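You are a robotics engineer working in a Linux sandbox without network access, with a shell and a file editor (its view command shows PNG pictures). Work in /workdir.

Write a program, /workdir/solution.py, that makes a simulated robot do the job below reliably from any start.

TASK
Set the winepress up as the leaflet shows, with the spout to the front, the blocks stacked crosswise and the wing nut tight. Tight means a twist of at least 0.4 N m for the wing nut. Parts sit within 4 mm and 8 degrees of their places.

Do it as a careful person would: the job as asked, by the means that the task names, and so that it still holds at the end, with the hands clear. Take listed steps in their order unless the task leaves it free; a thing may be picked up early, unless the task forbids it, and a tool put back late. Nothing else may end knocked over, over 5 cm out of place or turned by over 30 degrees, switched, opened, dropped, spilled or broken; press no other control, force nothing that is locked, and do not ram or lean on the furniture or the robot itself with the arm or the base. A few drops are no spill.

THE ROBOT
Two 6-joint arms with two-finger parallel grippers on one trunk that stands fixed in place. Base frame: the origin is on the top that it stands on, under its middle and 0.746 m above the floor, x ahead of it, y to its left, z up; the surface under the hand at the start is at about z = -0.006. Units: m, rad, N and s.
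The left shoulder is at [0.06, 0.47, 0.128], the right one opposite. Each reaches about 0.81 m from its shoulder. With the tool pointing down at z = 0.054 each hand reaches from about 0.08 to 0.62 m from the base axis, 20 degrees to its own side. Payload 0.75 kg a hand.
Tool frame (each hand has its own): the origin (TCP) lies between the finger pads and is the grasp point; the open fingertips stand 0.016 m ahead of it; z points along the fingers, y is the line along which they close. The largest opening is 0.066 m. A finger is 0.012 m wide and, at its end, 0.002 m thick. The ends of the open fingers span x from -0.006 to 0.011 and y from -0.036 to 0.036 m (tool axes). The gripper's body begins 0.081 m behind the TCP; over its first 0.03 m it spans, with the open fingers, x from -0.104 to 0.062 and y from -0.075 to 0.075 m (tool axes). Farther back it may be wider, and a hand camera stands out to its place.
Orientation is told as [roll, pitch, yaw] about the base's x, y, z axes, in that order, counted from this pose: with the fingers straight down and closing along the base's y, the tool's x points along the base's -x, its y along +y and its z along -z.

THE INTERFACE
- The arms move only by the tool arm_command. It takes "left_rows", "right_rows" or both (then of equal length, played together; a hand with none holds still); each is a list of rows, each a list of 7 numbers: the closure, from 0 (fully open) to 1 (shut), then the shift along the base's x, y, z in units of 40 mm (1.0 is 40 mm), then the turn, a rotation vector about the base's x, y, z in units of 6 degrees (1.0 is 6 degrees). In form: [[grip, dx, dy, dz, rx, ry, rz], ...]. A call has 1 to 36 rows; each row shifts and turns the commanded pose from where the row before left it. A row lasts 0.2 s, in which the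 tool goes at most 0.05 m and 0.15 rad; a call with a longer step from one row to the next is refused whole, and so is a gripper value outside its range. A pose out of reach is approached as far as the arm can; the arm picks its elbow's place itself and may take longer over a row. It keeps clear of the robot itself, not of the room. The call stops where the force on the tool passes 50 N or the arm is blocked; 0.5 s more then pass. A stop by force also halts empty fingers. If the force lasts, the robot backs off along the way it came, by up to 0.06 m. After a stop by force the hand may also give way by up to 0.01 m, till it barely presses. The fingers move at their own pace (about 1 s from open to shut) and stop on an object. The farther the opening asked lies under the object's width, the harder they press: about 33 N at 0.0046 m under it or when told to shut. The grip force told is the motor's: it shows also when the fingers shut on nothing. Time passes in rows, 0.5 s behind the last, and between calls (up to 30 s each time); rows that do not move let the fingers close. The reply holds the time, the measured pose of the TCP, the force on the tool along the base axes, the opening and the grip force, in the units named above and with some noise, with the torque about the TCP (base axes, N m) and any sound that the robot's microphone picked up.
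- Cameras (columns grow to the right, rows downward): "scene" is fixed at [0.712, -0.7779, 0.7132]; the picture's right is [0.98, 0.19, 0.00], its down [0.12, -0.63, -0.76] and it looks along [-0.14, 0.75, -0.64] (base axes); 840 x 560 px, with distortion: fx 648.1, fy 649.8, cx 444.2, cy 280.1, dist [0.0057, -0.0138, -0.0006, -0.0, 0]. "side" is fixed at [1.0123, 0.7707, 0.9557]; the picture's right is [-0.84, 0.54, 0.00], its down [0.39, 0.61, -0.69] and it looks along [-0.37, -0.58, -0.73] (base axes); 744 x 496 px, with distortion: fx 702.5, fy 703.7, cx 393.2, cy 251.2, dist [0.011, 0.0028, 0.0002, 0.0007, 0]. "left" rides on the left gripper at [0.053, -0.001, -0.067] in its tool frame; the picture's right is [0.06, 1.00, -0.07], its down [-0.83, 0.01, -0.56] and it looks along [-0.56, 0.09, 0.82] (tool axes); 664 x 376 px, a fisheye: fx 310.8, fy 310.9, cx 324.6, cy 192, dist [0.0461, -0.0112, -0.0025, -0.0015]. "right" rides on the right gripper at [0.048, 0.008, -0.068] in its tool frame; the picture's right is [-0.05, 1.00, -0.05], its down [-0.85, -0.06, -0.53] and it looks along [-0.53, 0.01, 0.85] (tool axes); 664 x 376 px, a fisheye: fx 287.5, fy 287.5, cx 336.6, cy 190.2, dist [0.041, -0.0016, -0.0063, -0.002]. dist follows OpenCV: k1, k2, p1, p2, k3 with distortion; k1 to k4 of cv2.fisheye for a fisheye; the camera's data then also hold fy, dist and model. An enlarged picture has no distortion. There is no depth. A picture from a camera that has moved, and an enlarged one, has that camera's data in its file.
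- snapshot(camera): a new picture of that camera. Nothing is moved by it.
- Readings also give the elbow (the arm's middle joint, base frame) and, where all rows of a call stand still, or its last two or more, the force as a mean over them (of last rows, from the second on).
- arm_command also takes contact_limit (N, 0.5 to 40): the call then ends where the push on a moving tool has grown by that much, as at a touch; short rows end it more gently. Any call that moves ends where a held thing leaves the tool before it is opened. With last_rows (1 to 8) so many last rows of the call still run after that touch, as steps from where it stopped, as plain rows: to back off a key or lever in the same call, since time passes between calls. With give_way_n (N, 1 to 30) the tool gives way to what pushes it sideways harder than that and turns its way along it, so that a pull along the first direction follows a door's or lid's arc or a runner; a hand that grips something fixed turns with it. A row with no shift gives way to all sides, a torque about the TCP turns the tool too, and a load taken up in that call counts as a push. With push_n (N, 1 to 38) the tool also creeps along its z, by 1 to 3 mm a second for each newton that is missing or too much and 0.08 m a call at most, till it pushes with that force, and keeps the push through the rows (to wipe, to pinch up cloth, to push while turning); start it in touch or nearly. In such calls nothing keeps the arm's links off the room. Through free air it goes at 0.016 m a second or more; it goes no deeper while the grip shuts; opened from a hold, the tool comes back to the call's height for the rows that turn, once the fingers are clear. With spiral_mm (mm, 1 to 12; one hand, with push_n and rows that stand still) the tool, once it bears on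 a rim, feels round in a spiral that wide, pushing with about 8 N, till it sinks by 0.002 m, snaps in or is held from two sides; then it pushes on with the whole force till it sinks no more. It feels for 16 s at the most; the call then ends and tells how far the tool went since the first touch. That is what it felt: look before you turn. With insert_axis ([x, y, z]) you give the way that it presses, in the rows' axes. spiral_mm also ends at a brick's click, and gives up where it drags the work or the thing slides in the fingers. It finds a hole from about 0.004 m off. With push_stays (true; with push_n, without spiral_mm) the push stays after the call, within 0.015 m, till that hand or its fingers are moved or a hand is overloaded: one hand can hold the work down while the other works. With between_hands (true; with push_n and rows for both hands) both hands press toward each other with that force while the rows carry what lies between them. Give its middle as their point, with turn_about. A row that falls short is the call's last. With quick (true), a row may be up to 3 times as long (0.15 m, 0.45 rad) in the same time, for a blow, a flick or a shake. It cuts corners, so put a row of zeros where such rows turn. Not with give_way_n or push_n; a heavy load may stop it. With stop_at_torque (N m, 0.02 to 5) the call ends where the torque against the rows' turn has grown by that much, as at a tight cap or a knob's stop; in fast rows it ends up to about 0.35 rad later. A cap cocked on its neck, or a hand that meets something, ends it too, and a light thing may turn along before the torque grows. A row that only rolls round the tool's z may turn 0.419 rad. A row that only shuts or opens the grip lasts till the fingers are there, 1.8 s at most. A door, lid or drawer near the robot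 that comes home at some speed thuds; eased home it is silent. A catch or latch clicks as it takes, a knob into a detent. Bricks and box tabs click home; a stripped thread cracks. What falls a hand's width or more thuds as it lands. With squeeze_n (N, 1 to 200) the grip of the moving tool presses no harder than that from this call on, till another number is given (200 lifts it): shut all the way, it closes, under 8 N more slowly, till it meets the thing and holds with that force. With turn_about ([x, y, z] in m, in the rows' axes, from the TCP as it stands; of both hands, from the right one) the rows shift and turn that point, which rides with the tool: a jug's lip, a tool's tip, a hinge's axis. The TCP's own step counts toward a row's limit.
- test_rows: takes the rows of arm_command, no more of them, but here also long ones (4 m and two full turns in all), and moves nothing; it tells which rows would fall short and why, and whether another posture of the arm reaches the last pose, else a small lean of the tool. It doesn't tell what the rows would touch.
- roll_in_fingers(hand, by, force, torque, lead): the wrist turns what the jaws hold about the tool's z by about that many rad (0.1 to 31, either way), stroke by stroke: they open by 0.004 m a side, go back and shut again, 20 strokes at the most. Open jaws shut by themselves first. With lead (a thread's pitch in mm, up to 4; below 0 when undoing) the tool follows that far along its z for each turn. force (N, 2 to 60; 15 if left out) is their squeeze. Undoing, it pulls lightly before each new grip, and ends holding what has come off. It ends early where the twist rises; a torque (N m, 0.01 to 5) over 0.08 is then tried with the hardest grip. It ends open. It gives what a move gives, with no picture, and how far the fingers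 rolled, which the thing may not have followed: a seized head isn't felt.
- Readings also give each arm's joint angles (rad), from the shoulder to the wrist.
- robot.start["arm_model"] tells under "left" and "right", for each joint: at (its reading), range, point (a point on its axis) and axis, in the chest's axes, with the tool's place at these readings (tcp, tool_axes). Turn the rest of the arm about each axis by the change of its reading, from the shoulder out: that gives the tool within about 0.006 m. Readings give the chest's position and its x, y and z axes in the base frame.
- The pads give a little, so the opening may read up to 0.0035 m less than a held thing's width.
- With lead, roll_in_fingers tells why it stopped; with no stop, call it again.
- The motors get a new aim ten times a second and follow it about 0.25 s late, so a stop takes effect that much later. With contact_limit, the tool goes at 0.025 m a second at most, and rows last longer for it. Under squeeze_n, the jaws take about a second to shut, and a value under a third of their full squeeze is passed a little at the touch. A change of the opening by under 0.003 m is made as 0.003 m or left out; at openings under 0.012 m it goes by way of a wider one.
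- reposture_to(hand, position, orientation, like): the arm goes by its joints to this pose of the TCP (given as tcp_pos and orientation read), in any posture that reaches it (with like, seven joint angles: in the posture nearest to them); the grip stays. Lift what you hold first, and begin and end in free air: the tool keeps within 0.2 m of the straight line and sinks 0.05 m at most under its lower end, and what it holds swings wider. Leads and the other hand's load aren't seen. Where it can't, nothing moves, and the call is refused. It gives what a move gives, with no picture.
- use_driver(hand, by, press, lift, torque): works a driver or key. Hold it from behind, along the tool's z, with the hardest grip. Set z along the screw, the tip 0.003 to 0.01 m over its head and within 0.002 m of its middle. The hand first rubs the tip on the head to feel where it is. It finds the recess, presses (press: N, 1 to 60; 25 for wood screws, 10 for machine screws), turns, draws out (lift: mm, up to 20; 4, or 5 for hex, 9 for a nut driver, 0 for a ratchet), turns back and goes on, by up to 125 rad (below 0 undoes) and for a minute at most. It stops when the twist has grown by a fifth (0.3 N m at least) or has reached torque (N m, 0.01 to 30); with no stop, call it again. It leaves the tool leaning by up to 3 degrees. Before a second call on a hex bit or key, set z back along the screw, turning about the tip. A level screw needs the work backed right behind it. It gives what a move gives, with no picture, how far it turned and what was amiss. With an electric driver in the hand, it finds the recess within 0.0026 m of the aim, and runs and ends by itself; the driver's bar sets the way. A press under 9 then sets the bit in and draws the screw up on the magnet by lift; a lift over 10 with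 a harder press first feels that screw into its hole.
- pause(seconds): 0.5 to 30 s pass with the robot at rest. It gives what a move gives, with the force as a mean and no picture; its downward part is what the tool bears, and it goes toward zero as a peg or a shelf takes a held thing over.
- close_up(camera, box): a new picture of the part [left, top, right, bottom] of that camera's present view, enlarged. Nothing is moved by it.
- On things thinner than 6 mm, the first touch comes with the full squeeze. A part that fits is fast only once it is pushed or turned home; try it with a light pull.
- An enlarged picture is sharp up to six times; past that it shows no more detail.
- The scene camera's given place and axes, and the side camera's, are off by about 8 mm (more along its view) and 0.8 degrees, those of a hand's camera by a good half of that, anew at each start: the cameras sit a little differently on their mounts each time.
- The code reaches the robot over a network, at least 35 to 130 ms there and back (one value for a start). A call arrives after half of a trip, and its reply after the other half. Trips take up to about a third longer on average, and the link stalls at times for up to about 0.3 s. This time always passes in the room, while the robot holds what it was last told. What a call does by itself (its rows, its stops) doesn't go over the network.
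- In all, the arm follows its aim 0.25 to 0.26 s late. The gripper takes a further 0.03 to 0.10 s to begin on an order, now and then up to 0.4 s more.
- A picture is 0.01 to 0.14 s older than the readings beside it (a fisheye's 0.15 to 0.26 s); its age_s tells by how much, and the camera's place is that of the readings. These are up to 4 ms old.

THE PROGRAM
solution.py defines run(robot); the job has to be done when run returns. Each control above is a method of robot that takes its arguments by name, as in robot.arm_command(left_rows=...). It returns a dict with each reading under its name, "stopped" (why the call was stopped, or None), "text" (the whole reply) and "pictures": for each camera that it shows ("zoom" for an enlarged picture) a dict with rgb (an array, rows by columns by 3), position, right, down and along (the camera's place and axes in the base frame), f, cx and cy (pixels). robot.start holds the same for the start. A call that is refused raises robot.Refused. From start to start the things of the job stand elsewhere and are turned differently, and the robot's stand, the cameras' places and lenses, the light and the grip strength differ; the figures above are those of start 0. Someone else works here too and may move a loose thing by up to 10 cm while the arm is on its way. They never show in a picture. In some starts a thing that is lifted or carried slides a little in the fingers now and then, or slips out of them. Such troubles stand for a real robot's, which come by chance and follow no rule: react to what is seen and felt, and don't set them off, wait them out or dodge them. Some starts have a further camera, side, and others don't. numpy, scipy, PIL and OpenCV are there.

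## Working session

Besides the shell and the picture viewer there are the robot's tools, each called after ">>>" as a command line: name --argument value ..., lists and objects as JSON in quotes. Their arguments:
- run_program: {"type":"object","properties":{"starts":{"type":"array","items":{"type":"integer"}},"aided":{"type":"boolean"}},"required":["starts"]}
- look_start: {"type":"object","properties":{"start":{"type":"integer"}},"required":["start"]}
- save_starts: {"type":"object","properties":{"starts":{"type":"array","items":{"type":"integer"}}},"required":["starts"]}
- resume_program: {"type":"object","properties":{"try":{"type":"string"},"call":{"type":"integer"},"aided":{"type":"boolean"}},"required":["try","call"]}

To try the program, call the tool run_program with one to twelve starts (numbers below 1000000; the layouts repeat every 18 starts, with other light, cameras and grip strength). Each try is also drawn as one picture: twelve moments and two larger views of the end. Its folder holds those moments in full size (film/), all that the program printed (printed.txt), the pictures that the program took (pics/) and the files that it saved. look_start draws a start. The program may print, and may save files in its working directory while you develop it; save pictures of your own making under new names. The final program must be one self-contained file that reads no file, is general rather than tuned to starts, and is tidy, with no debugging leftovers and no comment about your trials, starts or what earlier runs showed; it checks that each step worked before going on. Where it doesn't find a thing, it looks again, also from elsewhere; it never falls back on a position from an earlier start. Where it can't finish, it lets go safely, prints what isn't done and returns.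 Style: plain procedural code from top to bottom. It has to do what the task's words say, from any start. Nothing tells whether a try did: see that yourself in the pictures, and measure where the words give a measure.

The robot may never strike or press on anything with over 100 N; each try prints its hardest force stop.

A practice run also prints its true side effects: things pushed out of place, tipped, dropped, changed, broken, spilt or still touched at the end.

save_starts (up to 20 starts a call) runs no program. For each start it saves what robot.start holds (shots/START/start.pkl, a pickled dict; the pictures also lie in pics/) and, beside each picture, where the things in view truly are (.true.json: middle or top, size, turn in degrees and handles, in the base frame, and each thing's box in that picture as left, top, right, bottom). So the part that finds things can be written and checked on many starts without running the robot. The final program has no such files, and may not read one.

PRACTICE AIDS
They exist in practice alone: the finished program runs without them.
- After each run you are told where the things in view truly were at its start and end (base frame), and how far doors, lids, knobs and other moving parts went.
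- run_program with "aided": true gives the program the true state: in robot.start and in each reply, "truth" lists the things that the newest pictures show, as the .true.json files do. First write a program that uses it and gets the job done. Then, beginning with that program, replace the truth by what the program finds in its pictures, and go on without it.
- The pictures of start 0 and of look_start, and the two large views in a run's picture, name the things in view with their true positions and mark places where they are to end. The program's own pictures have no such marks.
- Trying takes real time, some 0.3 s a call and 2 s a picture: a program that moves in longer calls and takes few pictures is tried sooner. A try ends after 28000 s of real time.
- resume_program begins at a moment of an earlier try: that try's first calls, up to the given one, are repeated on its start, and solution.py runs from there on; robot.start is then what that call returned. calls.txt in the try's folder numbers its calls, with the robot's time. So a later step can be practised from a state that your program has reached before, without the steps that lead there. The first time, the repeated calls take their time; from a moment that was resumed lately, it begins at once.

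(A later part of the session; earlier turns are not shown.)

```bash
cd /workdir && cat > tmp/d5.py <<'E'
exec(open('dev/off.py').read())
def placing(name,slot,hi):
    level,gc=grips(name); tree=obstacles(name); h=HANDS[hi]; rise=max(hover_height(name,slot[0]),.025)
    pose=place('stand')@slot[0]; tools=pose@level; c=strains(tools,rise)[hi]+gc/2
    ok=np.argsort(c)[:25]; ok=ok[np.isfinite(c[ok])]
    if not len(ok): return 'inf'
    cr=grip_crowding(name,pose,h,tools[ok],rise,tree); i=(c[ok]+cr).argmin(); return '%.1f(%.1f)'%(c[ok][i]+cr[i],cr[i]) if cr[i]>.3 else '%.1f'%(c[ok][i]+cr[i])
st,T,s=start_of(8); state['belief']['size'][0]=.95
for k in ('board','leaflet'): assume(k,T[k][0],[.001]*6)
for pos in eval(sys.argv[1]):
  for yaw in (-20,-10,0,10,20,70,80,90,100,110):
    for k in PARTS: state['belief'].pop(k,None)
    assume('stand',frame((*pos,.006))@about(Z,yaw*DEG),[.001]*6); o=[]
    for step,names,hi in (('pan',['pan'],1),('basket',['basket'],0),('moon',MOONS,1),('lower',BLOCKS[:2],0),('upper',BLOCKS[2:],0),('plate',['plate'],0),('nut',['nut'],1)):
        for n,x in zip(names,places(step)): o.append(step[:2]+placing(n,x,hi)); state['belief'][n]=on_stand(x[0])
    print(pos,yaw,*o,flush=True)
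E
python3 tmp/d5.py '(.42,0),(.45,0)' > tmp/o1 & python3 tmp/d5.py '(.48,0),(.48,.025)' > tmp/o2; wait; cat tmp/o1 tmp/o2
python3 - <<'E'
exec(open('/workdir/dev/off.py').read())
for n in range(18):
    st,T,s=start_of(n); b=T['board'][0]; L=T['leaflet'][0]
    print(n,'stand',T['stand'][0][:2,3],'%.0f'%(heading(T['stand'][0])/DEG),'edge at y=0: %.3f'%(b[0,3]-b[1,3]*b[0,0]/b[1,0]-.154),'leaflet foot %.3f'%apply(L,np.array([0,-.096,0]))[0],'pan',T['pan'][0][:2,3],'basket',T['basket'][0][:2,3])
E
```

```text
(0.42, 0) -20 pa0.1 ba0.3 mo1.1(0.9) mo1.1(1.0) lo0.2 lo0.3 upinf up0.4 pl0.4(0.3) nu1.9(1.4)
(0.42, 0) -10 pa0.1 ba0.3 mo1.1(0.9) mo1.1(1.0) lo0.3 lo0.3 up0.3 up0.4 pl0.4 nu0.6
(0.42, 0) 0 pa0.1 ba0.3 mo1.1(0.9) mo1.1(1.0) lo0.3 lo0.5 up0.3 up0.4 pl0.4 nu0.2
(0.42, 0) 10 pa0.1 ba0.3 mo1.3(0.9) mo1.1(1.0) lo0.4 loinf up0.3 up0.3 pl0.4 nu0.2
(0.42, 0) 20 pa0.2 ba0.4 mo2.9(1.2) mo1.1(1.0) loinf loinf up0.3 up0.3 pl0.4 nu0.1
(0.42, 0) 70 pa0.1 ba0.3 moinf moinf lo0.3 lo1.8 up0.3 up0.4 pl0.4 nu0.1
(0.42, 0) 80 pa0.1 ba0.3 moinf mo1.3(1.0) lo0.3 lo0.3 up0.3 up0.4 pl0.4 nu0.1
(0.42, 0) 90 pa0.1 ba0.3 mo4.4(3.0) mo1.1(1.0) lo0.2 lo0.3 up0.3 up0.9 pl0.4 nu0.1
(0.42, 0) 100 pa0.1 ba0.4 mo1.0(0.9) mo1.1(1.0) lo0.2 lo0.3 up0.7 upinf pl0.4 nu0.2
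(0.42, 0) 110 pa0.1 ba0.3 mo1.0(0.9) mo1.1(1.0) lo0.2 lo0.2 upinf upinf pl0.4 nu0.2
(0.45, 0) -20 pa0.1 ba0.7 mo1.1(0.9) mo1.1(1.0) lo0.3 lo0.3 upinf up1.2 pl0.4(0.3) nu2.4(1.4)
(0.45, 0) -10 pa0.1 ba0.7 mo1.1(0.9) mo1.1(1.0) lo0.3 lo0.3 up1.5 up0.4 pl0.4 nu1.6
(0.45, 0) 0 pa0.2 ba0.7 mo1.3(0.9) mo1.1(1.0) lo0.3 lo1.1 up0.3 up0.4 pl0.4 nu0.3
(0.45, 0) 10 pa0.2 ba0.7 mo2.3(1.2) mo1.1(1.0) lo0.8 loinf up0.3 up0.4 pl0.4 nu0.2
(0.45, 0) 20 pa0.2 ba0.8 moinf mo1.5(1.2) loinf loinf up0.3 up0.4 pl0.4(0.4) nu0.1
(0.45, 0) 70 pa0.1 ba0.7 moinf moinf lo0.7 loinf up0.3 up0.4 pl0.4 nu0.1
(0.45, 0) 80 pa0.1 ba0.7 moinf mo2.3(1.3) lo0.3 lo1.0 up0.3 up0.4 pl0.4 nu0.1
(0.45, 0) 90 pa0.2 ba0.7 mo7.0(5.7) mo1.1(1.0) lo0.3 lo0.3 up0.3 up1.7 pl0.4 nu0.2
(0.45, 0) 100 pa0.2 ba0.7 mo1.3(1.1) mo1.1(1.0) lo0.3 lo0.3 up1.4 upinf pl0.4 nu0.3
(0.45, 0) 110 pa0.1 ba0.7 mo1.0(0.9) mo1.1(1.0) lo0.2 lo0.3 upinf upinf pl0.4 nu1.4
(0.48, 0) -20 pa0.1 ba1.0(0.6) mo1.1(0.9) mo1.1(1.0) lo0.3 lo0.3 upinf upinf pl0.5(0.3) nu3.6(1.4)
(0.48, 0) -10 pa0.2 ba1.0(0.7) mo1.3(0.9) mo1.1(1.0) lo0.3 lo0.4 upinf up0.7 pl0.4 nu2.1(1.4)
(0.48, 0) 0 pa0.2 ba1.2(0.7) mo2.0(1.2) mo1.1(1.0) lo0.3 lo2.3 up1.0 up0.4 pl0.4 nu0.9
(0.48, 0) 10 pa0.2 ba1.1(0.7) moinf mo1.5(1.2) lo1.6 loinf up0.3 up0.4 pl0.4 nu0.3
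(0.48, 0) 20 pa0.2 ba1.0(0.8) moinf mo4.7(2.5) loinf loinf up0.3 up0.4 pl0.4 nu0.2
(0.48, 0) 70 pa0.1 ba1.3(0.7) moinf moinf loinf loinf up0.3 up0.4 pl0.4 nu0.1
(0.48, 0) 80 pa0.2 ba1.1(0.9) moinf mo3.8(2.8) lo0.4 loinf up0.3 up0.5 pl0.4 nu0.2
(0.48, 0) 90 pa0.2 ba1.1(0.8) moinf mo1.3(1.0) lo0.3 lo0.6 up0.4 upinf pl0.4 nu0.4
(0.48, 0) 100 pa0.2 ba1.2(0.7) mo1.7(1.3) mo1.1(1.0) lo0.3 lo0.3 upinf upinf pl0.4 nu1.6
(0.48, 0) 110 pa0.1 ba0.9(0.6) mo1.1(0.9) mo1.1(1.0) lo0.3 lo0.3 upinf upinf pl0.4 nu2.5(1.5)
(0.48, 0.025) -20 pa0.6 ba0.8(0.6) mo1.2(0.9) mo1.1(1.0) lo0.3 lo0.3 upinf upinf pl0.4(0.3) nuinf
(0.48, 0.025) -10 pa0.6 ba0.8(0.6) mo1.5(1.2) mo1.1(1.0) lo0.3 lo0.3 upinf up0.4 pl0.5(0.3) nu3.8(1.4)
(0.48, 0.025) 0 pa0.6 ba0.7 mo3.9(2.1) mo1.4(1.0) lo0.3 lo0.5 up0.5 up0.4 pl0.4 nu2.4(1.4)
(0.48, 0.025) 10 pa0.6 ba0.8 moinf mo2.1(1.2) lo0.3 loinf up0.3 up0.4 pl0.4 nu1.2
(0.48, 0.025) 20 pa0.6 ba0.8 moinf moinf loinf loinf up0.3 up0.4 pl0.4(0.4) nu0.5
(0.48, 0.025) 70 pa0.6 ba0.8 moinf moinf lo1.9 loinf up0.3 up0.4 pl0.4 nu0.3
(0.48, 0.025) 80 pa0.6 ba0.8 moinf moinf lo0.4 lo2.2 up0.3 up0.4 pl0.4 nu0.5
(0.48, 0.025) 90 pa0.5 ba0.8 moinf mo2.8(2.1) lo0.3 lo0.3 up0.3 up0.9 pl0.4 nu1.3
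(0.48, 0.025) 100 pa0.6 ba0.7 mo7.3(5.7) mo1.4(1.0) lo0.3 lo0.3 up0.6 upinf pl0.4 nu2.5(1.5)
(0.48, 0.025) 110 pa0.5 ba0.8 mo1.5(1.2) mo1.1(1.0) lo0.3 lo0.3 upinf upinf pl0.4 nuinf
0 stand [ 0.54 -0.03] 5 edge at y=0: 0.354 leaflet foot 0.316 pan [ 0.44 -0.21] basket [0.45 0.2 ]
1 stand [0.48 0.01] 95 edge at y=0: 0.352 leaflet foot 0.305 pan [ 0.48 -0.16] basket [0.43 0.2 ]
2 stand [0.47 0.09] 110 edge at y=0: 0.350 leaflet foot 0.297 pan [ 0.45 -0.17] basket [0.42 0.27]
3 stand [ 0.46 -0.04] -3 edge at y=0: 0.311 leaflet foot 0.267 pan [ 0.39 -0.28] basket [0.43 0.18]
4 stand [ 0.53 -0.01] 88 edge at y=0: 0.352 leaflet foot 0.287 pan [ 0.46 -0.19] basket [0.42 0.23]
5 stand [0.46 0.01] 92 edge at y=0: 0.332 leaflet foot 0.291 pan [ 0.45 -0.2 ] basket [0.38 0.23]
6 stand [0.47 0.04] 104 edge at y=0: 0.338 leaflet foot 0.289 pan [ 0.44 -0.15] basket [0.43 0.27]
7 stand [ 0.52 -0.04] 172 edge at y=0: 0.351 leaflet foot 0.302 pan [ 0.43 -0.24] basket [0.41 0.27]
8 stand [ 0.47 -0.03] 98 edge at y=0: 0.329 leaflet foot 0.267 pan [ 0.48 -0.2 ] basket [0.38 0.21]
9 stand [ 0.47 -0.05] 105 edge at y=0: 0.332 leaflet foot 0.302 pan [ 0.47 -0.24] basket [0.4  0.16]
10 stand [0.49 0.1 ] 98 edge at y=0: 0.366 leaflet foot 0.288 pan [ 0.48 -0.13] basket [0.39 0.35]
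11 stand [0.45 0.02] 75 edge at y=0: 0.326 leaflet foot 0.282 pan [ 0.38 -0.18] basket [0.41 0.26]
12 stand [ 0.54 -0.02] -107 edge at y=0: 0.372 leaflet foot 0.296 pan [ 0.4  -0.35] basket [0.45 0.17]
13 stand [0.55 0.04] -18 edge at y=0: 0.370 leaflet foot 0.323 pan [ 0.47 -0.17] basket [0.48 0.23]
14 stand [0.53 0.02] -22 edge at y=0: 0.325 leaflet foot 0.272 pan [ 0.47 -0.16] basket [0.39 0.24]
15 stand [0.5  0.06] 94 edge at y=0: 0.368 leaflet foot 0.289 pan [ 0.49 -0.13] basket [0.4  0.25]
16 stand [ 0.47 -0.1 ] 80 edge at y=0: 0.344 leaflet foot 0.298 pan [ 0.45 -0.34] basket [0.42 0.12]
17 stand [0.55 0.01] -98 edge at y=0: 0.350 leaflet foot 0.275 pan [ 0.46 -0.24] basket [0.45 0.27]
```

```bash
cd /workdir && cp -r src tmp/src_013 && cat > tmp/e.py <<'E'
exec(open('dev/ed.py').read())
sub('''WIDTH = {"pan": 0.003, "basket": 0.004, "moon": 0.014, "block": 0.02, "plate": 0.0282, "nut": 0.03, "stand": 0.0116}''',
'''WIDTHS = {"pan": [0.003], "basket": [0.004], "moon": [0.014], "block": [0.02], "plate": [0.0282], "nut": [0.03, 0.0093], "stand": [0.0116]}''')
sub('''TILTS = np.array([-30, -15, 0, 15, 27, 37, 45, 52]) * DEG
''','''TILTS = np.array([-30, -15, 0, 15, 27, 37, 45, 52, 61]) * DEG
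MEETING_POINT = np.array([0.35, 0, 0.26])
''')
sub('''    return [(0, 0, 13, a + side, (a / 35) ** 2) for a in (-30, -15, 0, 15, 30) for side in (0, 180)]''',
'''    hub = [(0, 0, 13, a + side, (a / 35) ** 2) for a in (-30, -15, 0, 15, 30) for side in (0, 180)]
    return hub + [(x, 0, 25, a, 1.5) for x in (-35, 35) for a in (0, 180)]''')
sub("return WIDTH[kind(name)] * scale() + 0.012","return max(WIDTHS[kind(name)]) * scale() + 0.012")
sub("abs(gap + 0.0015 - WIDTH[kind(name)] * scale()) < 0.004","any(abs(gap + 0.0015 - width * scale()) < 0.004 for width in WIDTHS[kind(name)])")
redef('rolled','')
redef('strains','''
def overload(joints, mass):
    """A cost that grows as lifting this mass takes the shoulder to the end of its strength."""
    upper, fore, pose = links("left", joints)
    elbow, wrist, tcp = [norm((at - upper)[..., :2, 3]) for at in (fore, fore @ frame(X * FOREARM), pose)]
    return np.fmax((7 * elbow + 15 * wrist + (4 + 11.8 * mass) * tcp - 14.2) / 0.5, 0) ** 2


def strains(poses, rise, mass, spare):
    """The strain for each hand at tool poses and on the way up from them."""
    ways, result = (poses, backed_off(poses), *[raised(poses, height) for height in np.arange(rise, 0, -0.07)]), []
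    for hand in HANDS:
        joints = [joints_for(hand, way) for way in ways]
        result.append(strain(np.array(joints), spare * (1 + mass)).max(0) + overload(joints[0], mass))
    return np.stack(result, -2)


def on_own_side(poses):
    """For each hand, whether at these tool poses it leaves the other side of the meeting point free."""
    result = []
    for hand, side in zip(HANDS, (1, -1)):
        centres, radii = body(hand, joints_for(hand, poses), 0.04)
        result.append(((side * centres[..., 1] - radii).min(-1) > 0.015) & (side * (poses @ frame(PAD))[..., 1, 3] > 0.017))
    return np.stack(result, -2)
''')
redef('free_poses','''
def level_poses(name, spots):
    """Upright poses of a part over each of these spots, turned every way."""
    return (frame(spots)[:, None] @ about(Z, np.arange(0, 360, 30) * DEG) @ frame(-skin(name).mean(0) * [1, 1, 0])).reshape(-1, 4, 4)


def free_poses(name, tree):
    """Poses on the board at which a part can be put down to be gripped anew."""
    grid = np.array([(x, y, 0) for x in np.linspace(-0.33, 0.33, 13) for y in (-0.11, -0.04, 0.04, 0.11)])
    spots = np.vstack([apply(place("board"), grid), [*middle_of(name)[:2], place("board")[2, 3]]])
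    poses = level_poses(name, spots[over_board(spots, 0.04) & (tree.query(spots + 0.01 * Z)[0] > 0.03)])
    return poses[np.isinf(tree.query(apply(poses, skin(name)[:150]), distance_upper_bound=0.015)[0]).all(1)]
''')
redef('plan','''
def cheapest_way(costs, starts, arrived, aloft):
    """The (pose, hand, grip) of each taking and leaving on the cheapest way, and the cost of going on from each taking."""
    onward = np.where(arrived[:, None], 0, np.full(costs.shape[:2], np.inf))
    for _ in range(3):
        leaving = (costs + (costs + onward[..., None]).min(0)).min(2)
        leaving = np.where(aloft[:, None], leaving[:, ::-1], leaving.min(1, keepdims=True))
        onward[~starts & ~arrived] = leaving[~starts & ~arrived]
    ahead = costs + onward[..., None]
    total, stops = costs + ahead.min(0), []
    at = total[starts].min((1, 2)).argmin()
    while total[at].min() < 25 and not arrived[at]:
        hand = 1 - stops[-1][1] if stops and aloft[at] else total[at].min(1).argmin()
        grip = total[at, hand].argmin()
        stops += [(at, hand, grip), (ahead[:, hand, grip].argmin(), hand, grip)]
        at = stops[-1][0]
    return stops, total


def plan(name, goals, regrips):
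    """The first leg of the cheapest way to bring a part to one of its goals, which are given in the stand's axes.

    Gives the cost, the hand, the grip, the pose to bring the part to, and the goal if that pose is one. With regrips,
    it may be put down or passed to the other hand. Crowding is dear to work out, so it is added along the best way only.
    """
    holder, tree, (level, grip_costs) = carrier(name), obstacles(name), grips(name)
    leans = np.array([0, -10, 10, -20, 20] if kind(name) in ("moon", "block", "nut") and not holder else [0]) * DEG
    groups = [[place(name)] * len(leans), [place("stand") @ goal for goal in goals]]
    groups += [level_poses(name, [MEETING_POINT]), free_poses(name, tree)] if regrips else []
    poses, group = np.concatenate(groups), np.repeat(range(len(groups)), [len(members) for members in groups])
    starts, arrived, aloft = group == 0, group == 1, (group == 2) | (group == 0) & bool(holder)
    tools, spare = poses[:, None] @ level, np.ones((len(level), 1))
    tools[starts] = [place(name) @ grips(name, lean)[0] for lean in leans]
    if holder:
        tools[:, 0], grip_costs[0], spare[0] = holding(holder, poses), 0, 0.4
    rise, mass = max(hover_height(name, goals[0]), 0.025), state["mass"][kind(name)]
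    costs = strains(tools, 0, mass, spare)
    costs[arrived] = strains(tools[arrived], rise, mass, spare)
    costs[aloft] += np.where(on_own_side(tools[aloft]), 0, np.inf)
    costs[starts] += (leans[:, None, None] / 0.25) ** 2
    costs += np.choose(group, [0, 0, 0.8, 1.3 + 1.5 * norm(poses[:, :2, 3] - poses[0, :2, 3])])[:, None, None] + grip_costs / 2
    checked = np.zeros(costs.shape, bool)
    if holder:
        kept = 0, HANDS.index(holder), 0
        costs[kept[:2] if norm(middle_of(name) - MEETING_POINT) < 0.02 else 0] = np.inf
        costs[kept], checked[kept] = 0, True
    while True:
        stops, total = cheapest_way(costs, starts, arrived, aloft)
        if not stops:
            return np.inf, None, None, None, None
        if all(checked[stop] for stop in stops):
            (at, hand, grip), to = stops[0], stops[1][0]
            return total[stops[0]], HANDS[hand], inverse(poses[at]) @ tools[at, grip], poses[to], goals[to - len(leans)] if arrived[to] else None
        for at, hand, grip in [stop for stop in stops if not checked[stop]]:
            likely = np.argsort(np.where(checked[at, hand], np.inf, total[at, hand]))[:12]
            batch = np.unique([grip, *likely[np.isfinite(total[at, hand, likely]) & ~checked[at, hand, likely]]])
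            costs[at, hand, batch] += grip_crowding(name, poses[at], HANDS[hand], tools[at, batch], rise if arrived[at] else 0.025, tree)
            checked[at, hand, batch] = True
''')
redef('best_plan','''
def best_plan(names, goals):
    """Of these parts the one that is brought most easily, with its plan."""
    plans = [(*plan(name, goals, False), name) for name in names]
    if min(found[0] for found in plans) > 2.6:
        plans = [(*plan(name, goals, True), name) for name in names]
    best = min(plans, key=lambda found: found[0])
    if best[1] is None:
        raise Trouble(f"no grip on the {kind(names[0])} leads to its place")
    return best
''')
redef('middle_of','')
redef('holding','')
sub('''def obstacles(''','''def middle_of(name):
    return apply(place(name), skin(name).mean(0))


def obstacles(''')
sub('''def hover_height(''','''def holding(hand, pose):
    """The tool's pose that gives the held part this pose."""
    return pose @ inverse(state["belief"][held(hand)])


def hover_height(''')
# mass in place of trim
sub('"basket": 0.43','"basket": 0.6'); sub('"pan": 0.17','"pan": 0.14')
sub(', trim=dict.fromkeys(HANDS, 0.0))',', mass=dict(MASS))')
sub("force = -9.81 * MASS[kind(name)] * Z",'force = -9.81 * state["mass"][kind(name)] * Z')
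sub("[0, 0.34 - 2.4 * reach, -0.2, 0, 0, 0]","[0, 0.34 - 2.7 * reach, -0.2, 0, 0, 0]")
sub("[0.4, 0.45 + 4.9 * reach, 1.7, 0.1, 0.35, 0.05]","[0.45, 0.45 + 5.3 * reach, 1.7, 0.1, 0.35, 0.08]")
sub(' + state["trim"][hand]\n','\n')
sub('''    state["shortfall"] = (senses, (path[-1] - read_joints(hand)) * STIFFNESS)\n''','')
redef('trim','''
def weigh(hand):
    """Learns the mass of a part from the torque with which the shoulder has just lifted it."""
    what, lever = kind(held(hand)), norm((place(held(hand))[:3, 3] - SHOULDER[hand])[:2])
    more = (torque_bounds(hand, read_joints(hand))[0] - motor_torques(hand))[1] / (11.8 * lever)
    state["mass"][what] = np.clip(state["mass"][what] + more / (1 + (0.2 / MASS[what]) ** 2), 0.5 * MASS[what], 1.4 * MASS[what])
''')
sub("        glide(hand, pose)\n        trim(hand)\n","        glide(hand, pose)\n")
sub("0.028))\n    trim(hand)\n","0.028))\n")
sub("            trim(hand)\n","")
redef('pick','''
def release(hand, name):
    """Takes the strain off the arm, opens the fingers just enough and draws them away."""
    drive(hand, [read_joints(hand)])
    open_to(hand, opening_for(name))
    glide(hand, backed_off(tool(hand)))


def pick(name, hand, grip):
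    """Takes a part with this grip, from where it lies or from the other hand."""
    giver = carrier(name)
    grasp(name, hand, grip)
    hand_over(name, hand)
    loosen([name], [0.0015] * 3 + [0.03, 0.03, 0.08], apply(tool(hand), PAD))
    if giver:
        release(giver, name)
    else:
        glide(hand, raised(tool(hand), 0.025), 0.006)
        weigh(hand)
    check_hold(hand)
''')
sub('''def release(hand, name):
    """Takes the strain off the arm, opens the fingers just enough and draws them away."""
    drive(hand, [read_joints(hand)])
    open_to(hand, opening_for(name))
    glide(hand, backed_off(tool(hand)))


def let_go''','def let_go')
sub('''def on_stand(''','''def hold_out(hand, pose):
    travel(hand, holding(hand, pose))
    settle(hand, holding(hand, pose), 0.004, 0.006)
    check_hold(hand, other(hand))


def on_stand(''')
redef('fill','''
def vacant(step):
    """The places of a step that are not taken yet."""
    return [slot for slot in places(step) if not any(norm(difference(goal, seat)) < 0.015 for goal in slot for seat in state["seats"].values())]


def advance(step):
    """Takes a part one leg further toward a vacant place of this step."""
    names = [name for name in PARTS if kind(name) == ("block" if step in ("lower", "upper") else step) and name not in stack()]
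    begun = [name for name in names if carrier(name) or norm((middle_of(name) - place("stand")[:3, 3])[:2]) < 0.07]
    _, hand, grip, pose, goal, name = best_plan(begun or names, sum(vacant(step), []))
    if not held(other(hand)):
        stand_by(other(hand), [raised(end @ grip, height) for end in (place(name), pose) for height in (0, 0.1, 0.2)])
    if held(hand) != name:
        pick(name, hand, grip)
    elif goal is not None:
        put_on(hand, goal)
        if sees(name, hand, other(hand), "scene"):
            state["seats"][name] = goal
        for part, seat in list(state["seats"].items()):
            if abs(seat[2, 3] - goal[2, 3]) < 0.002 and not sits(part, seat):
                del state["seats"][part]
    elif pose[2, 3] > 0.1:
        hold_out(hand, pose)
    else:
        put_down(hand, pose)


def fill(step):
    for _ in range(24):
        if not vacant(step):
            return
        advance(step)
    raise Trouble(f"the {step} does not come to sit in its place")
''')
sub('stack=["stand"], ','seats={}, ')
sub('''def held(hand):''','''def stack():
    """The stand and the parts that have been set on it."""
    return ["stand", *state["seats"]]


def held(hand):''')
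import glob
for p in glob.glob('src/*.py'):
    s=open(p).read().replace('state["stack"]','stack()'); open(p,'w').write(s)
redef('draw_stand_near','''
def wanted_shift():
    """How to slide the stand over the board so that both arms reach over its spindle, the one with the basket best."""
    shifts = np.array([(x, y, 0) for x in np.linspace(-0.12, 0.12, 25) for y in np.linspace(-0.12, 0.12, 25) if np.hypot(x, y) < 0.125])
    poses, tree = frame(shifts) @ place("stand"), obstacles("stand")
    near, far = [norm((poses[:, :3, 3] - shoulder)[:, :2]) for shoulder in sorted(SHOULDER.values(), key=lambda at: norm(at - middle_of("basket")))]
    cost = 2 * np.maximum(near - 0.58, 0) + np.maximum(far - 0.625, 0) + 0.3 * norm(shifts) + 0.015 * (norm(shifts) > 0.001)
    outline = np.vstack([skin("stand")[:300], swept((0.085, 0.05), np.arange(0, 6.3, 0.15))])
    free = np.min([tree.query(apply(frame(shifts * part) @ place("stand"), outline), distance_upper_bound=0.05)[0].min(1) for part in (0.5, 1)], 0)
    feet = apply(poses, swept((0.095 * scale(), 0), np.array([90, 210, 330]) * DEG))
    return shifts[(cost + 3 * np.maximum(0.03 - free, 0) + ~over_board(feet, 0.012).all(1)).argmin()]


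def draw_stand_near():
    shift = wanted_shift()
    if norm(shift) > 0.001 and not state["seats"]:
        hand, grip, _ = easiest_grip("stand", frame(np.linspace(0, 1, 4)[:, None] * shift))
        stand_by(other(hand), [raised(place("stand") @ grip, height) for height in (0, 0.1)])
        grasp("stand", hand, grip)
        before = tool(hand)
        glide(hand, frame(shift) @ before, 0.005)
        state["belief"]["stand"] = nudged(place("stand"), difference(tool(hand), before) * [1, 1, 0, 0, 0, 1])
        release(hand, "stand")
        loosen(["stand"], 0.004 * SLID)
        loosen(known(("board", "stand", *PARTS)), [0.003, 0.003, 0, 0, 0, 0.004])
        if not sees("stand", hand, other(hand), "scene"):
            raise Trouble("the stand is not where it was drawn to")
''')
p='dev/hooks.py'; s=open(p).read().replace("senses=state['shortfall'][0],","").replace("trim=state['trim'][h],","")
s=s.replace("for _n in ('put_on',","wrap('best_plan',lambda r,*a:log('PLAN %.1f'%r[0],r[1],r[5],'goal' if r[4] is not None else r[3][:3,3]*1e3))\nwrap('weigh',lambda r,h:log(' mass %.3f'%state['mass'][kind(held(h))]))\nfor _n in ('hold_out','put_on',"); open(p,'w').write(s)
E
python3 tmp/e.py; cat > dev/plansim.py <<'E'
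exec(open('dev/off.py').read())
def sim(n,steps=SEAT,edit=None):
    st,T,s=start_of(n); state['belief']['size'][0]=s
    for k,(p,t) in T.items(): assume(k,p,[.001]*6)
    if edit: edit()
    sh=wanted_shift(); state['belief']['stand']=frame(sh)@place('stand')
    out=[]; t0=time.time()
    for step in SEAT:
        for it in range(20):
            if not vacant(step): break
            names=[k for k in PARTS if kind(k)==('block' if step in('lower','upper') else step) and k not in stack()]; goals=sum(vacant(step),[])
            names=[k for k in names if carrier(k)] or names
            try:
                if step not in steps: raise Trouble
                c,h,g,to,goal,k=best_plan(names,goals)
            except Trouble:
                if step in steps: out.append(f'{step}:FAIL')
                k=names[0]; state['holder'][k]=None; state['belief'][k]=on_stand(goals[0]); state['seats'][k]=goals[0]; continue
            if held(h)!=k:
                lean=np.arcsin(g[2,1]); out.append(f"{'>' if carrier(k) else step[:2]}{h[0].upper()}{c:.1f}/{np.degrees(np.arctan2(-g[2,0],-g[2,2])):.0f}"+('l%.0f'%abs(lean/DEG) if abs(lean)>.05 else ''))
                L=grips(k)[0]; g=L[np.abs(L-g).sum((1,2)).argmin()]
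                state['holder'][k]=h; state['belief'][k]=inverse(g); setpose(h,T[k][0]@g if k not in AT else AT[k]@g)
            elif goal is not None: state['holder'][k]=None; state['belief'][k]=to; state['seats'][k]=goal
            elif to[2,3]>.1: setpose(h,holding(h,to)); AT[k]=to
            else: state['holder'][k]=None; state['belief'][k]=AT[k]=to; out.append('~')
    AT.clear()
    print(n,'drag %.2f'%norm(sh),'r %.2f %.2f'%tuple(norm((place('stand')[:3,3]-SHOULDER[h])[:2]) for h in HANDS),*out,'%.0fs'%(time.time()-t0),flush=True)
AT={}
def setpose(h,p):
    q=posture(h,p)
    while not np.isfinite(q).all(): p=frame(.01*unit(SHOULDER[h]-p[:3,3]))@p; q=posture(h,p)
    state['reply']=dict(state['reply'],**{f'{h}_tcp_pos':p[:3,3],f'{h}_orientation':Rotation.from_matrix((p@FINGERS_DOWN)[:3,:3]).as_euler('xyz'),f'{h}_joint angles':np.insert(q*JOINT_SIGNS[h],2,0)})
if __name__=='__main__':
    for n in sys.argv[1:]: sim(int(n))
E
python3 dev/plansim.py 0 1 2 3 4 5 6 7 8 > tmp/o1 2>&1 & sleep 1; python3 dev/plansim.py 9 10 11 12 13 14 15 16 17 > tmp/o2 2>&1; wait; cat tmp/o1 tmp/o2
```

```text
0 drag 0.11 r 0.59 0.61 paR0.5/45 moR0.8/61 moR2.1/52 loL3.5/37 loL8.4/15 ~ loL3.8/52 >R0.6/45 upL2.4/27 upL6.9/15 ~ upL1.8/52 plL0.9/61 nuR2.5/45 54s
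1 drag 0.02 r 0.60 0.63 paR2.5/45 >L0.4/45 moR1.0/45 moR5.8/0 ~ moL2.3/45 loL1.8/52 loL4.4/0 ~ loL1.0/61 upL5.5/-15 ~ upL1.1/61 upL7.0/-15 ~ upL1.8/61 plL1.0/52 nuR8.3/45 36s
2 drag 0.04 r 0.58 0.65 paR0.7/45 moR2.7/52 moR4.2/27 ~ moR0.7/52 loL1.7/27 loL1.8/27 upL5.5/0 ~ upL1.0/61 upL7.3/15 ~ upL3.3/52 >R0.6/52 plL0.7/37 nuR3.2/61 30s
3 drag 0.06 r 0.58 0.59 paR1.1/37 moR0.4/45 moR1.2/-30 loL3.5/15 ~ loL0.7/52 loL4.2/15 ~ loL0.7/52 upL4.3/-15 ~ upL0.7/52 upL5.4/-15 ~ upL0.7/52 plL0.5/45 nuR0.2/45 37s
4 drag 0.09 r 0.58 0.66 paR1.4/45 moR3.1/45 >L0.7/45 moR6.5/15 ~ moR3.1/45 >L0.8/52 loL2.0/27 loL4.2/15 ~ loL0.8/61 upL3.7/27 upL4.1/15 ~ upL1.0/52 plL0.5/52 nuR2.6/52 31s
5 drag 0.02 r 0.59 0.62 paR0.3/45 moR0.6/45 moR9.1/27l10 ~ moL2.8/45 loL1.8/27 loL3.8/0 ~ loL0.8/61 upL4.3/0 ~ upL1.0/52 upL5.9/-15 ~ upL0.8/61 plL0.8/52 nuR3.2/45 35s
6 drag 0.02 r 0.58 0.64 paR0.5/45 moR0.4/45 moR1.0/61 loL0.4/27 loL0.9/27 upL3.7/15 ~ upL0.7/61 upL6.2/15 ~ upL2.8/52 >R0.5/52 plL0.5/52 nuR2.7/61l10 20s
7 drag 0.11 r 0.58 0.63 paR0.4/45 moR0.8/45 moR1.3/37 loL1.7/27 loL1.9/37 upL2.0/37 upL8.8/27 ~ upL0.8/61 plL0.7/52 nuR0.5/52 9s
8 drag 0.08 r 0.57 0.63 paR1.9/45 moR0.5/52 moR5.7/45 ~ moL0.8/52 loL1.6/27 loL1.6/27 upL4.1/0 ~ upL0.9/52 upL6.0/15 ~ upL0.8/61 plL0.5/37 nuR0.5/52 20s
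9 drag 0.04 r 0.62 0.59 paR1.0/37 moR0.6/52 moR3.8/27l10 loL0.8/52 loL1.3/27 upL6.2/15 ~ upL3.0/52 >R0.4/45 upL6.9/15 ~ upL3.0/52 >R0.5/45 plL0.8/52 nuR0.2/45 26s
10 drag 0.04 r 0.58 0.67 paR3.4/45 >L0.8/45 moR3.9/15 ~ moR0.9/61 moR9.9/15l20 ~ moL2.4/45 loL0.5/27 loL0.6/52 upL0.6/45 upL3.6/0 ~ upL0.7/61 plL0.5/52 nuR1.6/61 10s
11 drag 0.01 r 0.58 0.63 paR0.2/45 moR3.1/45 >L0.8/52 moR5.7/15l10 ~ moL0.7/37 loL2.7/27 loL4.2/0 ~ loL0.7/61 upL4.4/0 ~ upL0.8/27 upL4.6/15 ~ upL0.8/52 plL0.5/37 nuR2.1/45 44s
12 drag 0.08 r 0.63 0.60 paR0.4/45 moR3.2/45 moR7.0/37 ~ moR3.4/45 >L0.9/52 loL2.6/52 loL6.6/15 ~ loL3.2/52 >R0.5/45 upL1.2/37 upL4.7/15 ~ upL1.2/52 plL0.7/52 nut:FAIL 33s
13 drag 0.07 r 0.58 0.68 paR2.2/45 >L0.3/45 moR0.6/61 moR3.4/15 ~ moR0.6/52 loL1.7/27 loL5.2/-15 ~ loL1.1/52 upL7.6/27 ~ upL1.2/61 upL16.9/27l10 ~ upL3.3/52 >R0.7/61 plL0.6/61 nuR1.9/61 28s
14 drag 0.10 r 0.58 0.62 paR0.3/45 moR0.8/52 moR0.9/37 loL1.9/27 loL4.3/0 ~ loL1.0/61 upL4.6/0 ~ upL1.0/61 upL7.1/0 ~ upL2.7/61 plL0.7/37 nuR2.7/45 43s
15 drag 0.03 r 0.58 0.66 paR2.2/45 >L0.2/37 moR3.2/45 >L0.8/45 moR5.7/15 ~ moL1.3/45 loL1.6/52 loL3.7/27 upL3.9/0 ~ upL0.8/61 upL4.0/0 ~ upL0.9/52 plL0.8/37 nut:FAIL 35s
16 drag 0.05 r 0.64 0.57 paR0.2/37 moR1.1/52 moR3.9/45 loL5.6/-15 ~ loL1.2/61 loL7.0/45 >R0.5/45 upL5.4/-15 ~ upL1.2/61 upL8.5/45 ~ upL2.1/61 plL0.8/52 nuR0.1/37 26s
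17 drag 0.12 r 0.58 0.62 paR0.9/45 moR3.8/52 >L0.6/45 moR6.3/45l20 >L0.7/52 loL3.5/0 ~ loL0.7/52 loL3.8/15 ~ loL0.7/61 upL4.0/15 ~ upL0.7/52 upL4.1/15 ~ upL0.7/52 plL0.4/37 nuR0.9/52 39s
```

```bash
cd /workdir && cat > tmp/e.py <<'E'
exec(open('dev/ed.py').read())
redef('vacant','''
def vacant(step):
    """The places of a step that are not taken yet."""
    seats = [seat for seated, seat in state["seats"].values() if seated == step]
    return [slot for slot in places(step) if not any(norm(difference(goal, seat)) < 0.015 for goal in slot for seat in seats)]
''')
sub('''            state["seats"][name] = goal
        for part, seat in list(state["seats"].items()):
            if abs(seat[2, 3] - goal[2, 3]) < 0.002 and not sits(part, seat):
                del state["seats"][part]
''','''            state["seats"][name] = step, goal
        state["seats"] = {part: seat for part, seat in state["seats"].items() if seat[0] != step or sits(part, seat[1])}
''')
p='dev/plansim.py'; s=open(p).read().replace("state['seats'][k]=goal","state['seats'][k]=step,goal"); open(p,'w').write(s)
E
python3 tmp/e.py; cat > tmp/d6.py <<'E'
__name__='x'; exec(open('dev/plansim.py').read())
for n in (1,12,15,2,5):
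    st,T,s=start_of(n); state['belief']['size'][0]=s
    for k,(p,t) in T.items(): assume(k,p,[.001]*6)
    p=place('nut'); print(n,p[:3,3],'yaw %.0f'%(heading(p)/DEG),'bearings',[round(bearing(h,p[:3,3])/DEG) for h in HANDS])
    tab=np.repeat(np.array(pinches('nut')),len(TILTS),0); tl=np.tile(TILTS,len(tab)//len(TILTS))
    for h in HANDS:
      for lean in (0,-20,20):
        tools=p@grips('nut',lean*DEG)[0]; w=norm(apply(tools,-HAND_LENGTH*Z[None])[:,0]-SHOULDER[h]); 
        for i in np.argsort(w)[:3]:
            if w[i]<.6: print('  ',h,lean,tab[i,[0,3]],round(tl[i]/DEG),'%.3f'%w[i],posture(h,tools[i]),grip_crowding('nut',p,h,tools[i:i+1],.025,obstacles('nut','pan','stand')))
E
python3 tmp/d6.py | cut -c1-130; python3 - <<'E'
__name__='x'; exec(open('/workdir/dev/plansim.py').read())
for n in (0,1,9,12,13,16): sim(n,['basket'])
E
```

```text
1 [ 0.6  -0.12  0.01] yaw 135 bearings [-48, 33]
   left 0 [ 35. 180.] 61 0.587 [-0.85  1.11  0.7   0.2   0.27 -0.22] [0.]
   left -20 [ 35. 180.] 61 0.586 [-0.79  1.11  0.71 -0.65  0.28  0.32] [0.]
   left 20 [ 35. 180.] 61 0.590 [-0.91  1.14  0.65  0.82  0.38 -0.53] [0.19]
   right 0 [  0. 210.] 61 0.539 [ 0.83  0.91  1.15 -1.27  0.95  1.83] [20.54]
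   right 0 [  0. 210.] 52 0.548 [ 0.8   0.89  1.08 -1.03  0.93  1.61] [7.02]
   right 0 [  0. 210.] 45 0.558 [ 0.77  0.9   1.   -0.83  0.96  1.43] [5.18]
   right -20 [ 0. 30.] -30 0.531 [ 0.65  0.76  1.2  -0.37  0.63 -1.9 ] [32.82]
   right -20 [ 0. 15.] -30 0.547 [ 0.7   0.82  1.08 -0.53  0.81 -1.54] [32.34]
   right -20 [ 0. 30.] -15 0.560 [ 0.57  0.84  0.98  0.04  0.89 -2.29] [32.84]
   right 20 [  0. 210.] 61 0.507 [ 0.79  0.82  1.35 -1.5   0.75  2.36] [65.54]
   right 20 [  0. 210.] 52 0.509 [ 0.75  0.77  1.34 -1.25  0.63  2.11] [39.13]
   right 20 [  0. 210.] 45 0.514 [ 0.72  0.75  1.31 -0.98  0.57  1.84] [36.36]
12 [ 0.64 -0.13  0.01] yaw 120 bearings [-46, 31]
   right -20 [  0. -30.] 52 0.566 [ 0.32  0.99  0.93  1.05  0.9  -1.97] [43.35]
   right -20 [  0. -30.] 45 0.566 [ 0.36  0.96  0.92  0.87  0.86 -1.82] [33.05]
   right -20 [  0. -30.] 61 0.569 [ 0.29  1.05  0.9   1.24  0.99 -2.12] [57.74]
   right 20 [  0. 210.] 45 0.569 [ 0.71  0.97  0.9  -0.87  0.88  1.82] [26.1]
   right 20 [  0. 210.] 52 0.569 [ 0.75  1.    0.9  -1.04  0.93  1.97] [27.49]
   right 20 [  0. 210.] 37 0.572 [ 0.67  0.95  0.87 -0.65  0.87  1.63] [25.34]
15 [ 0.65 -0.04  0.01] yaw -81 bearings [-40, 36]
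   left 20 [ 0. 30.] 61 0.596 [-0.71  1.21  0.55  0.02  0.28  0.37] [49.87]
   right 0 [  0. 150.] 61 0.591 [ 0.46  1.16  0.64  1.06  0.74 -1.34] [16.67]
   right -20 [  0. 150.] 61 0.568 [ 0.51  1.04  0.91  1.26  0.47 -1.87] [59.55]
   right -20 [  0. 150.] 52 0.577 [ 0.54  1.04  0.82  0.75  0.49 -1.36] [29.43]
   right -20 [  0. 150.] 45 0.587 [ 0.57  1.07  0.69  0.41  0.6  -1.03] [27.97]
2 [ 0.61 -0.09  0.01] yaw 97 bearings [-46, 35]
   right 0 [  0. -30.] 61 0.521 [ 0.42  0.86  1.27  1.44  0.65 -1.84] [3.1]
   right 0 [  0. -30.] 52 0.535 [ 0.44  0.85  1.17  1.06  0.65 -1.46] [1.48]
   right 0 [  0. -30.] 45 0.549 [ 0.46  0.87  1.07  0.78  0.71 -1.18] [0.7]
   right -20 [  0. -30.] 61 0.498 [ 0.47  0.8   1.41  1.79  0.46 -2.46] [42.94]
   right -20 [  0. -30.] 52 0.506 [ 0.51  0.77  1.36  1.3   0.34 -1.96] [27.06]
   right -20 [  0. -30.] 45 0.517 [ 0.54  0.77  1.29  0.74  0.34 -1.39] [25.67]
   right 20 [  0. 150.] -30 0.545 [0.59 0.82 1.1  0.04 0.6  2.45] [22.89]
   right 20 [  0. -30.] 61 0.546 [ 0.37  0.95  1.09  1.33  0.87 -1.42] [38.01]
   right 20 [  0. 165.] -30 0.552 [0.54 0.85 1.05 0.33 0.68 1.96] [22.25]
5 [ 0.62 -0.13  0.01] yaw -81 bearings [-47, 31]
   right 0 [  0. 150.] 61 0.522 [ 0.33  0.85  1.26  1.39  0.75 -1.85] [3.98]
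   right 0 [  0. 150.] 52 0.534 [ 0.35  0.84  1.18  1.07  0.74 -1.54] [1.47]
   right 0 [  0. 150.] 45 0.547 [ 0.38  0.86  1.08  0.82  0.79 -1.3 ] [0.95]
   right -20 [  0. 150.] 61 0.495 [ 0.37  0.79  1.42  1.68  0.57 -2.43] [46.79]
   right -20 [  0. 150.] 52 0.501 [ 0.41  0.75  1.39  1.32  0.44 -2.05] [28.93]
   right -20 [  0. 150.] 45 0.510 [ 0.45  0.74  1.34  0.9   0.41 -1.63] [27.53]
   right 20 [  0. -30.] -30 0.535 [0.51 0.77 1.18 0.17 0.58 2.24] [24.48]
   right 20 [  0. -15.] -30 0.545 [0.45 0.81 1.1  0.42 0.71 1.78] [23.93]
   right 20 [  0. 150.] 61 0.550 [ 0.29  0.96  1.06  1.29  0.98 -1.43] [41.34]
0 drag 0.11 r 0.59 0.61 baL1.2/45 0s
1 drag 0.02 r 0.60 0.63 baL1.6/45 0s
9 drag 0.04 r 0.62 0.59 baL3.2/52 1s
12 drag 0.08 r 0.63 0.60 baL4.8/52 11s
13 drag 0.07 r 0.58 0.68 baL0.5/45 0s
16 drag 0.05 r 0.64 0.57 baL4.9/52 9s
```

```bash
cd /workdir && cat > dev/e7.py <<'E'
def _run(robot):
    begin(robot); h='left'; np.set_printoptions(precision=3); state['mass']=dict(MASS); state['seats']={}
    def go(q,n=None):
        a=read_joints(h); drive(h,np.linspace(a,q,n or int(np.abs(q-a).max()/.05)+2)[1:])
    glide(h,raised(tool(h),.15)); go(posture(h,frame(SHOULDER[h]*[1,1,0]+[.5,0,.24])@pointing(0,50*DEG)))
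    for r in np.arange(.64,.70,.006):
        q=posture(h,frame(SHOULDER[h]*[1,1,0]+[r,0,.2])@pointing(0,50*DEG))
        go(q); q=read_joints(h)
        go(q-[0,.015,0,0,0,0],1); print('r %.3f basket %.3f effort %.2f moved %.4f'%(r,norm((place('basket')[:3,3]-SHOULDER[h])[:2]),overload(q,.6)**.5*.5+14.2,q[1]-read_joints(h)[1]),motor_torques(h)[1:3])
E
python3 dev/resume.py 013_start18 p0088 dev/e7.py
```

```text
resume at call 88
```

>>> resume_program --try "013_start18" --call 88 --aided true

```text
start 18: the program ran to its end; ended at 174 s after 23 calls; force stops 0; side effects: cider basket is still touched; picture: runs/015_start18/film.png
truly, at the start (base frame, m): winepress stand middle [0.538, -0.009, 0.104], turned 5.0 degrees; juice pan middle [0.444, -0.222, 0.018], turned 35.0 degrees; pulp basket middle [0.449, 0.2, 0.04], turned -92.0 degrees; half moon board middle [0.401, -0.367, 0.019], turned 171.0 degrees; half moon board middle [0.49, -0.36, 0.019], turned 34.0 degrees; press block middle [0.582, 0.139, 0.014], turned 179.0 degrees; press block middle [0.57, 0.207, 0.014], turned -11.0 degrees; press block middle [0.596, 0.249, 0.014], turned -4.0 degrees; press block middle [0.591, 0.343, 0.014], turned 160.0 degrees; pressure plate middle [0.563, 0.424, 0.012], turned 142.0 degrees; wing nut middle [0.608, -0.147, 0.021], turned -43.0 degrees; yellow t-shirt middle [0.456, 0.736, 0.026], its own corners (two of the hem, then the upper outer ends) [[0.535, 0.738, -0.005], [0.462, 0.732, -0.005], [0.41, 0.836, -0.005], [0.508, 0.657, -0.005]], the middle of its top edge [0.373, 0.761, -0.001], 21% lying open; winepress leaflet middle [0.221, 0.088, 0.126], turned 84.0 degrees; winepress work board middle [0.508, -0.005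, -0.001], turned 88.0 degrees
truly, at the end (base frame, m): winepress stand middle [0.467, -0.015, 0.105], turned 5.0 degrees; juice pan middle [0.47, -0.043, 0.05], turned 5.0 degrees; pulp basket middle [0.775, 0.516, 0.168], turned 50.0 degrees; half moon board middle [0.401, -0.367, 0.019], turned 171.0 degrees; half moon board middle [0.49, -0.36, 0.019], turned 34.0 degrees; press block middle [0.582, 0.139, 0.014], turned 179.0 degrees; press block middle [0.57, 0.207, 0.014], turned -11.0 degrees; press block middle [0.596, 0.249, 0.014], turned -4.0 degrees; press block middle [0.591, 0.343, 0.014], turned 160.0 degrees; pressure plate middle [0.563, 0.424, 0.012], turned 142.0 degrees; wing nut middle [0.608, -0.147, 0.021], turned -43.0 degrees; winepress leaflet middle [0.221, 0.088, 0.126], turned 84.0 degrees; winepress work board middle [0.508, -0.005, -0.001], turned 88.0 degrees; yellow t-shirt middle [0.456, 0.736, 0.026], its own corners (two of the hem, then the upper outer ends) [[0.535, 0.738, -0.005], [0.462, 0.732, -0.005], [0.41, 0.836, -0.005], [0.508, 0.657, -0.005]], the middle of its top edge [0.373, 0.761, -0.001], 21% lying open
r 0.640 basket 0.681 effort 15.73 moved 0.0000 [-1.45  -5.175]
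r 0.646 basket 0.690 effort 15.95 moved 0.0000 [-1.595 -5.203]
r 0.652 basket 0.696 effort 16.15 moved 0.0000 [-1.623 -5.154]
r 0.658 basket 0.701 effort 16.31 moved 0.0000 [-1.673 -5.159]
r 0.664 basket 0.708 effort 16.50 moved 0.0000 [-1.486 -5.013]
r 0.670 basket 0.715 effort 16.75 moved 0.0000 [-1.691 -5.014]
r 0.676 basket 0.718 effort 16.92 moved 0.0000 [-1.633 -4.901]
r 0.682 basket 0.726 effort 17.12 moved 0.0000 [-1.565 -4.815]
r 0.688 basket 0.732 effort 17.31 moved 0.0000 [-1.636 -4.738]
r 0.694 basket 0.738 effort 17.51 moved 0.0000 [-1.622 -4.548]
```

```bash
cd /workdir && sed -i 's/np.arange(.64,.70,.006)/np.arange(.585,.66,.007)/; s/0,0,0,0\],1)/0,0,0,0],3)/' dev/e7.py && python3 dev/resume.py 013_start18 p0088 dev/e7.py
```

```text
resume at call 88
```

>>> resume_program --try "013_start18" --call 88 --aided true

```text
start 18: the program ran to its end; ended at 181 s after 25 calls; force stops 0; side effects: cider basket is still touched; picture: runs/016_start18/film.png
truly, at the start (base frame, m): winepress stand middle [0.538, -0.009, 0.104], turned 5.0 degrees; juice pan middle [0.444, -0.222, 0.018], turned 35.0 degrees; pulp basket middle [0.449, 0.2, 0.04], turned -92.0 degrees; half moon board middle [0.401, -0.367, 0.019], turned 171.0 degrees; half moon board middle [0.49, -0.36, 0.019], turned 34.0 degrees; press block middle [0.582, 0.139, 0.014], turned 179.0 degrees; press block middle [0.57, 0.207, 0.014], turned -11.0 degrees; press block middle [0.596, 0.249, 0.014], turned -4.0 degrees; press block middle [0.591, 0.343, 0.014], turned 160.0 degrees; pressure plate middle [0.563, 0.424, 0.012], turned 142.0 degrees; wing nut middle [0.608, -0.147, 0.021], turned -43.0 degrees; yellow t-shirt middle [0.456, 0.736,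 0.026], its own corners (two of the hem, then the upper outer ends) [[0.535, 0.738, -0.005], [0.462, 0.732, -0.005], [0.41, 0.836, -0.005], [0.508, 0.657, -0.005]], the middle of its top edge [0.373, 0.761, -0.001], 21% lying open; winepress leaflet middle [0.221, 0.088, 0.126], turned 84.0 degrees; winepress work board middle [0.508, -0.005, -0.001], turned 88.0 degrees
truly, at the end (base frame, m): winepress stand middle [0.467, -0.015, 0.105], turned 5.0 degrees; juice pan middle [0.47, -0.043, 0.05], turned 5.0 degrees; pulp basket middle [0.736, 0.515, 0.169], turned 49.0 degrees; half moon board middle [0.401, -0.367, 0.019], turned 171.0 degrees; half moon board middle [0.49, -0.36, 0.019], turned 34.0 degrees; press block middle [0.582, 0.139, 0.014], turned 179.0 degrees; press block middle [0.57, 0.207, 0.014], turned -11.0 degrees; press block middle [0.596, 0.249, 0.014], turned -4.0 degrees; press block middle [0.591, 0.343, 0.014], turned 160.0 degrees; pressure plate middle [0.563, 0.424, 0.012], turned 142.0 degrees; wing nut middle [0.608, -0.147, 0.021], turned -43.0 degrees; winepress leaflet middle [0.221, 0.088, 0.126], turned 84.0 degrees; winepress work board middle [0.508, -0.005, -0.001], turned 88.0 degrees; yellow t-shirt middle [0.456, 0.736, 0.026], its own corners (two of the hem, then the upper outer ends) [[0.535, 0.738, -0.005], [0.462, 0.732, -0.005], [0.41, 0.836, -0.005], [0.508, 0.657, -0.005]], the middle of its top edge [0.373, 0.761, -0.001], 21% lying open
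r 0.585 basket 0.629 effort 14.20 moved 0.0097 [-8.196 -5.432]
r 0.592 basket 0.635 effort 14.20 moved 0.0109 [-8.31  -5.524]
r 0.599 basket 0.643 effort 14.39 moved 0.0110 [-8.378 -5.203]
r 0.606 basket 0.649 effort 14.60 moved 0.0100 [-8.378 -5.455]
r 0.613 basket 0.656 effort 14.84 moved 0.0096 [-8.675 -5.317]
r 0.620 basket 0.663 effort 15.10 moved 0.0129 [-8.814 -5.109]
r 0.627 basket 0.671 effort 15.29 moved 0.0115 [-9.176 -5.406]
r 0.634 basket 0.677 effort 15.54 moved 0.0066 [-8.892 -5.603]
r 0.641 basket 0.685 effort 15.80 moved 0.0016 [-10.126  -5.501]
r 0.648 basket 0.691 effort 15.98 moved 0.0001 [-10.63  -4.93]
r 0.655 basket 0.698 effort 16.22 moved -0.0001 [-11.132  -5.141]
```

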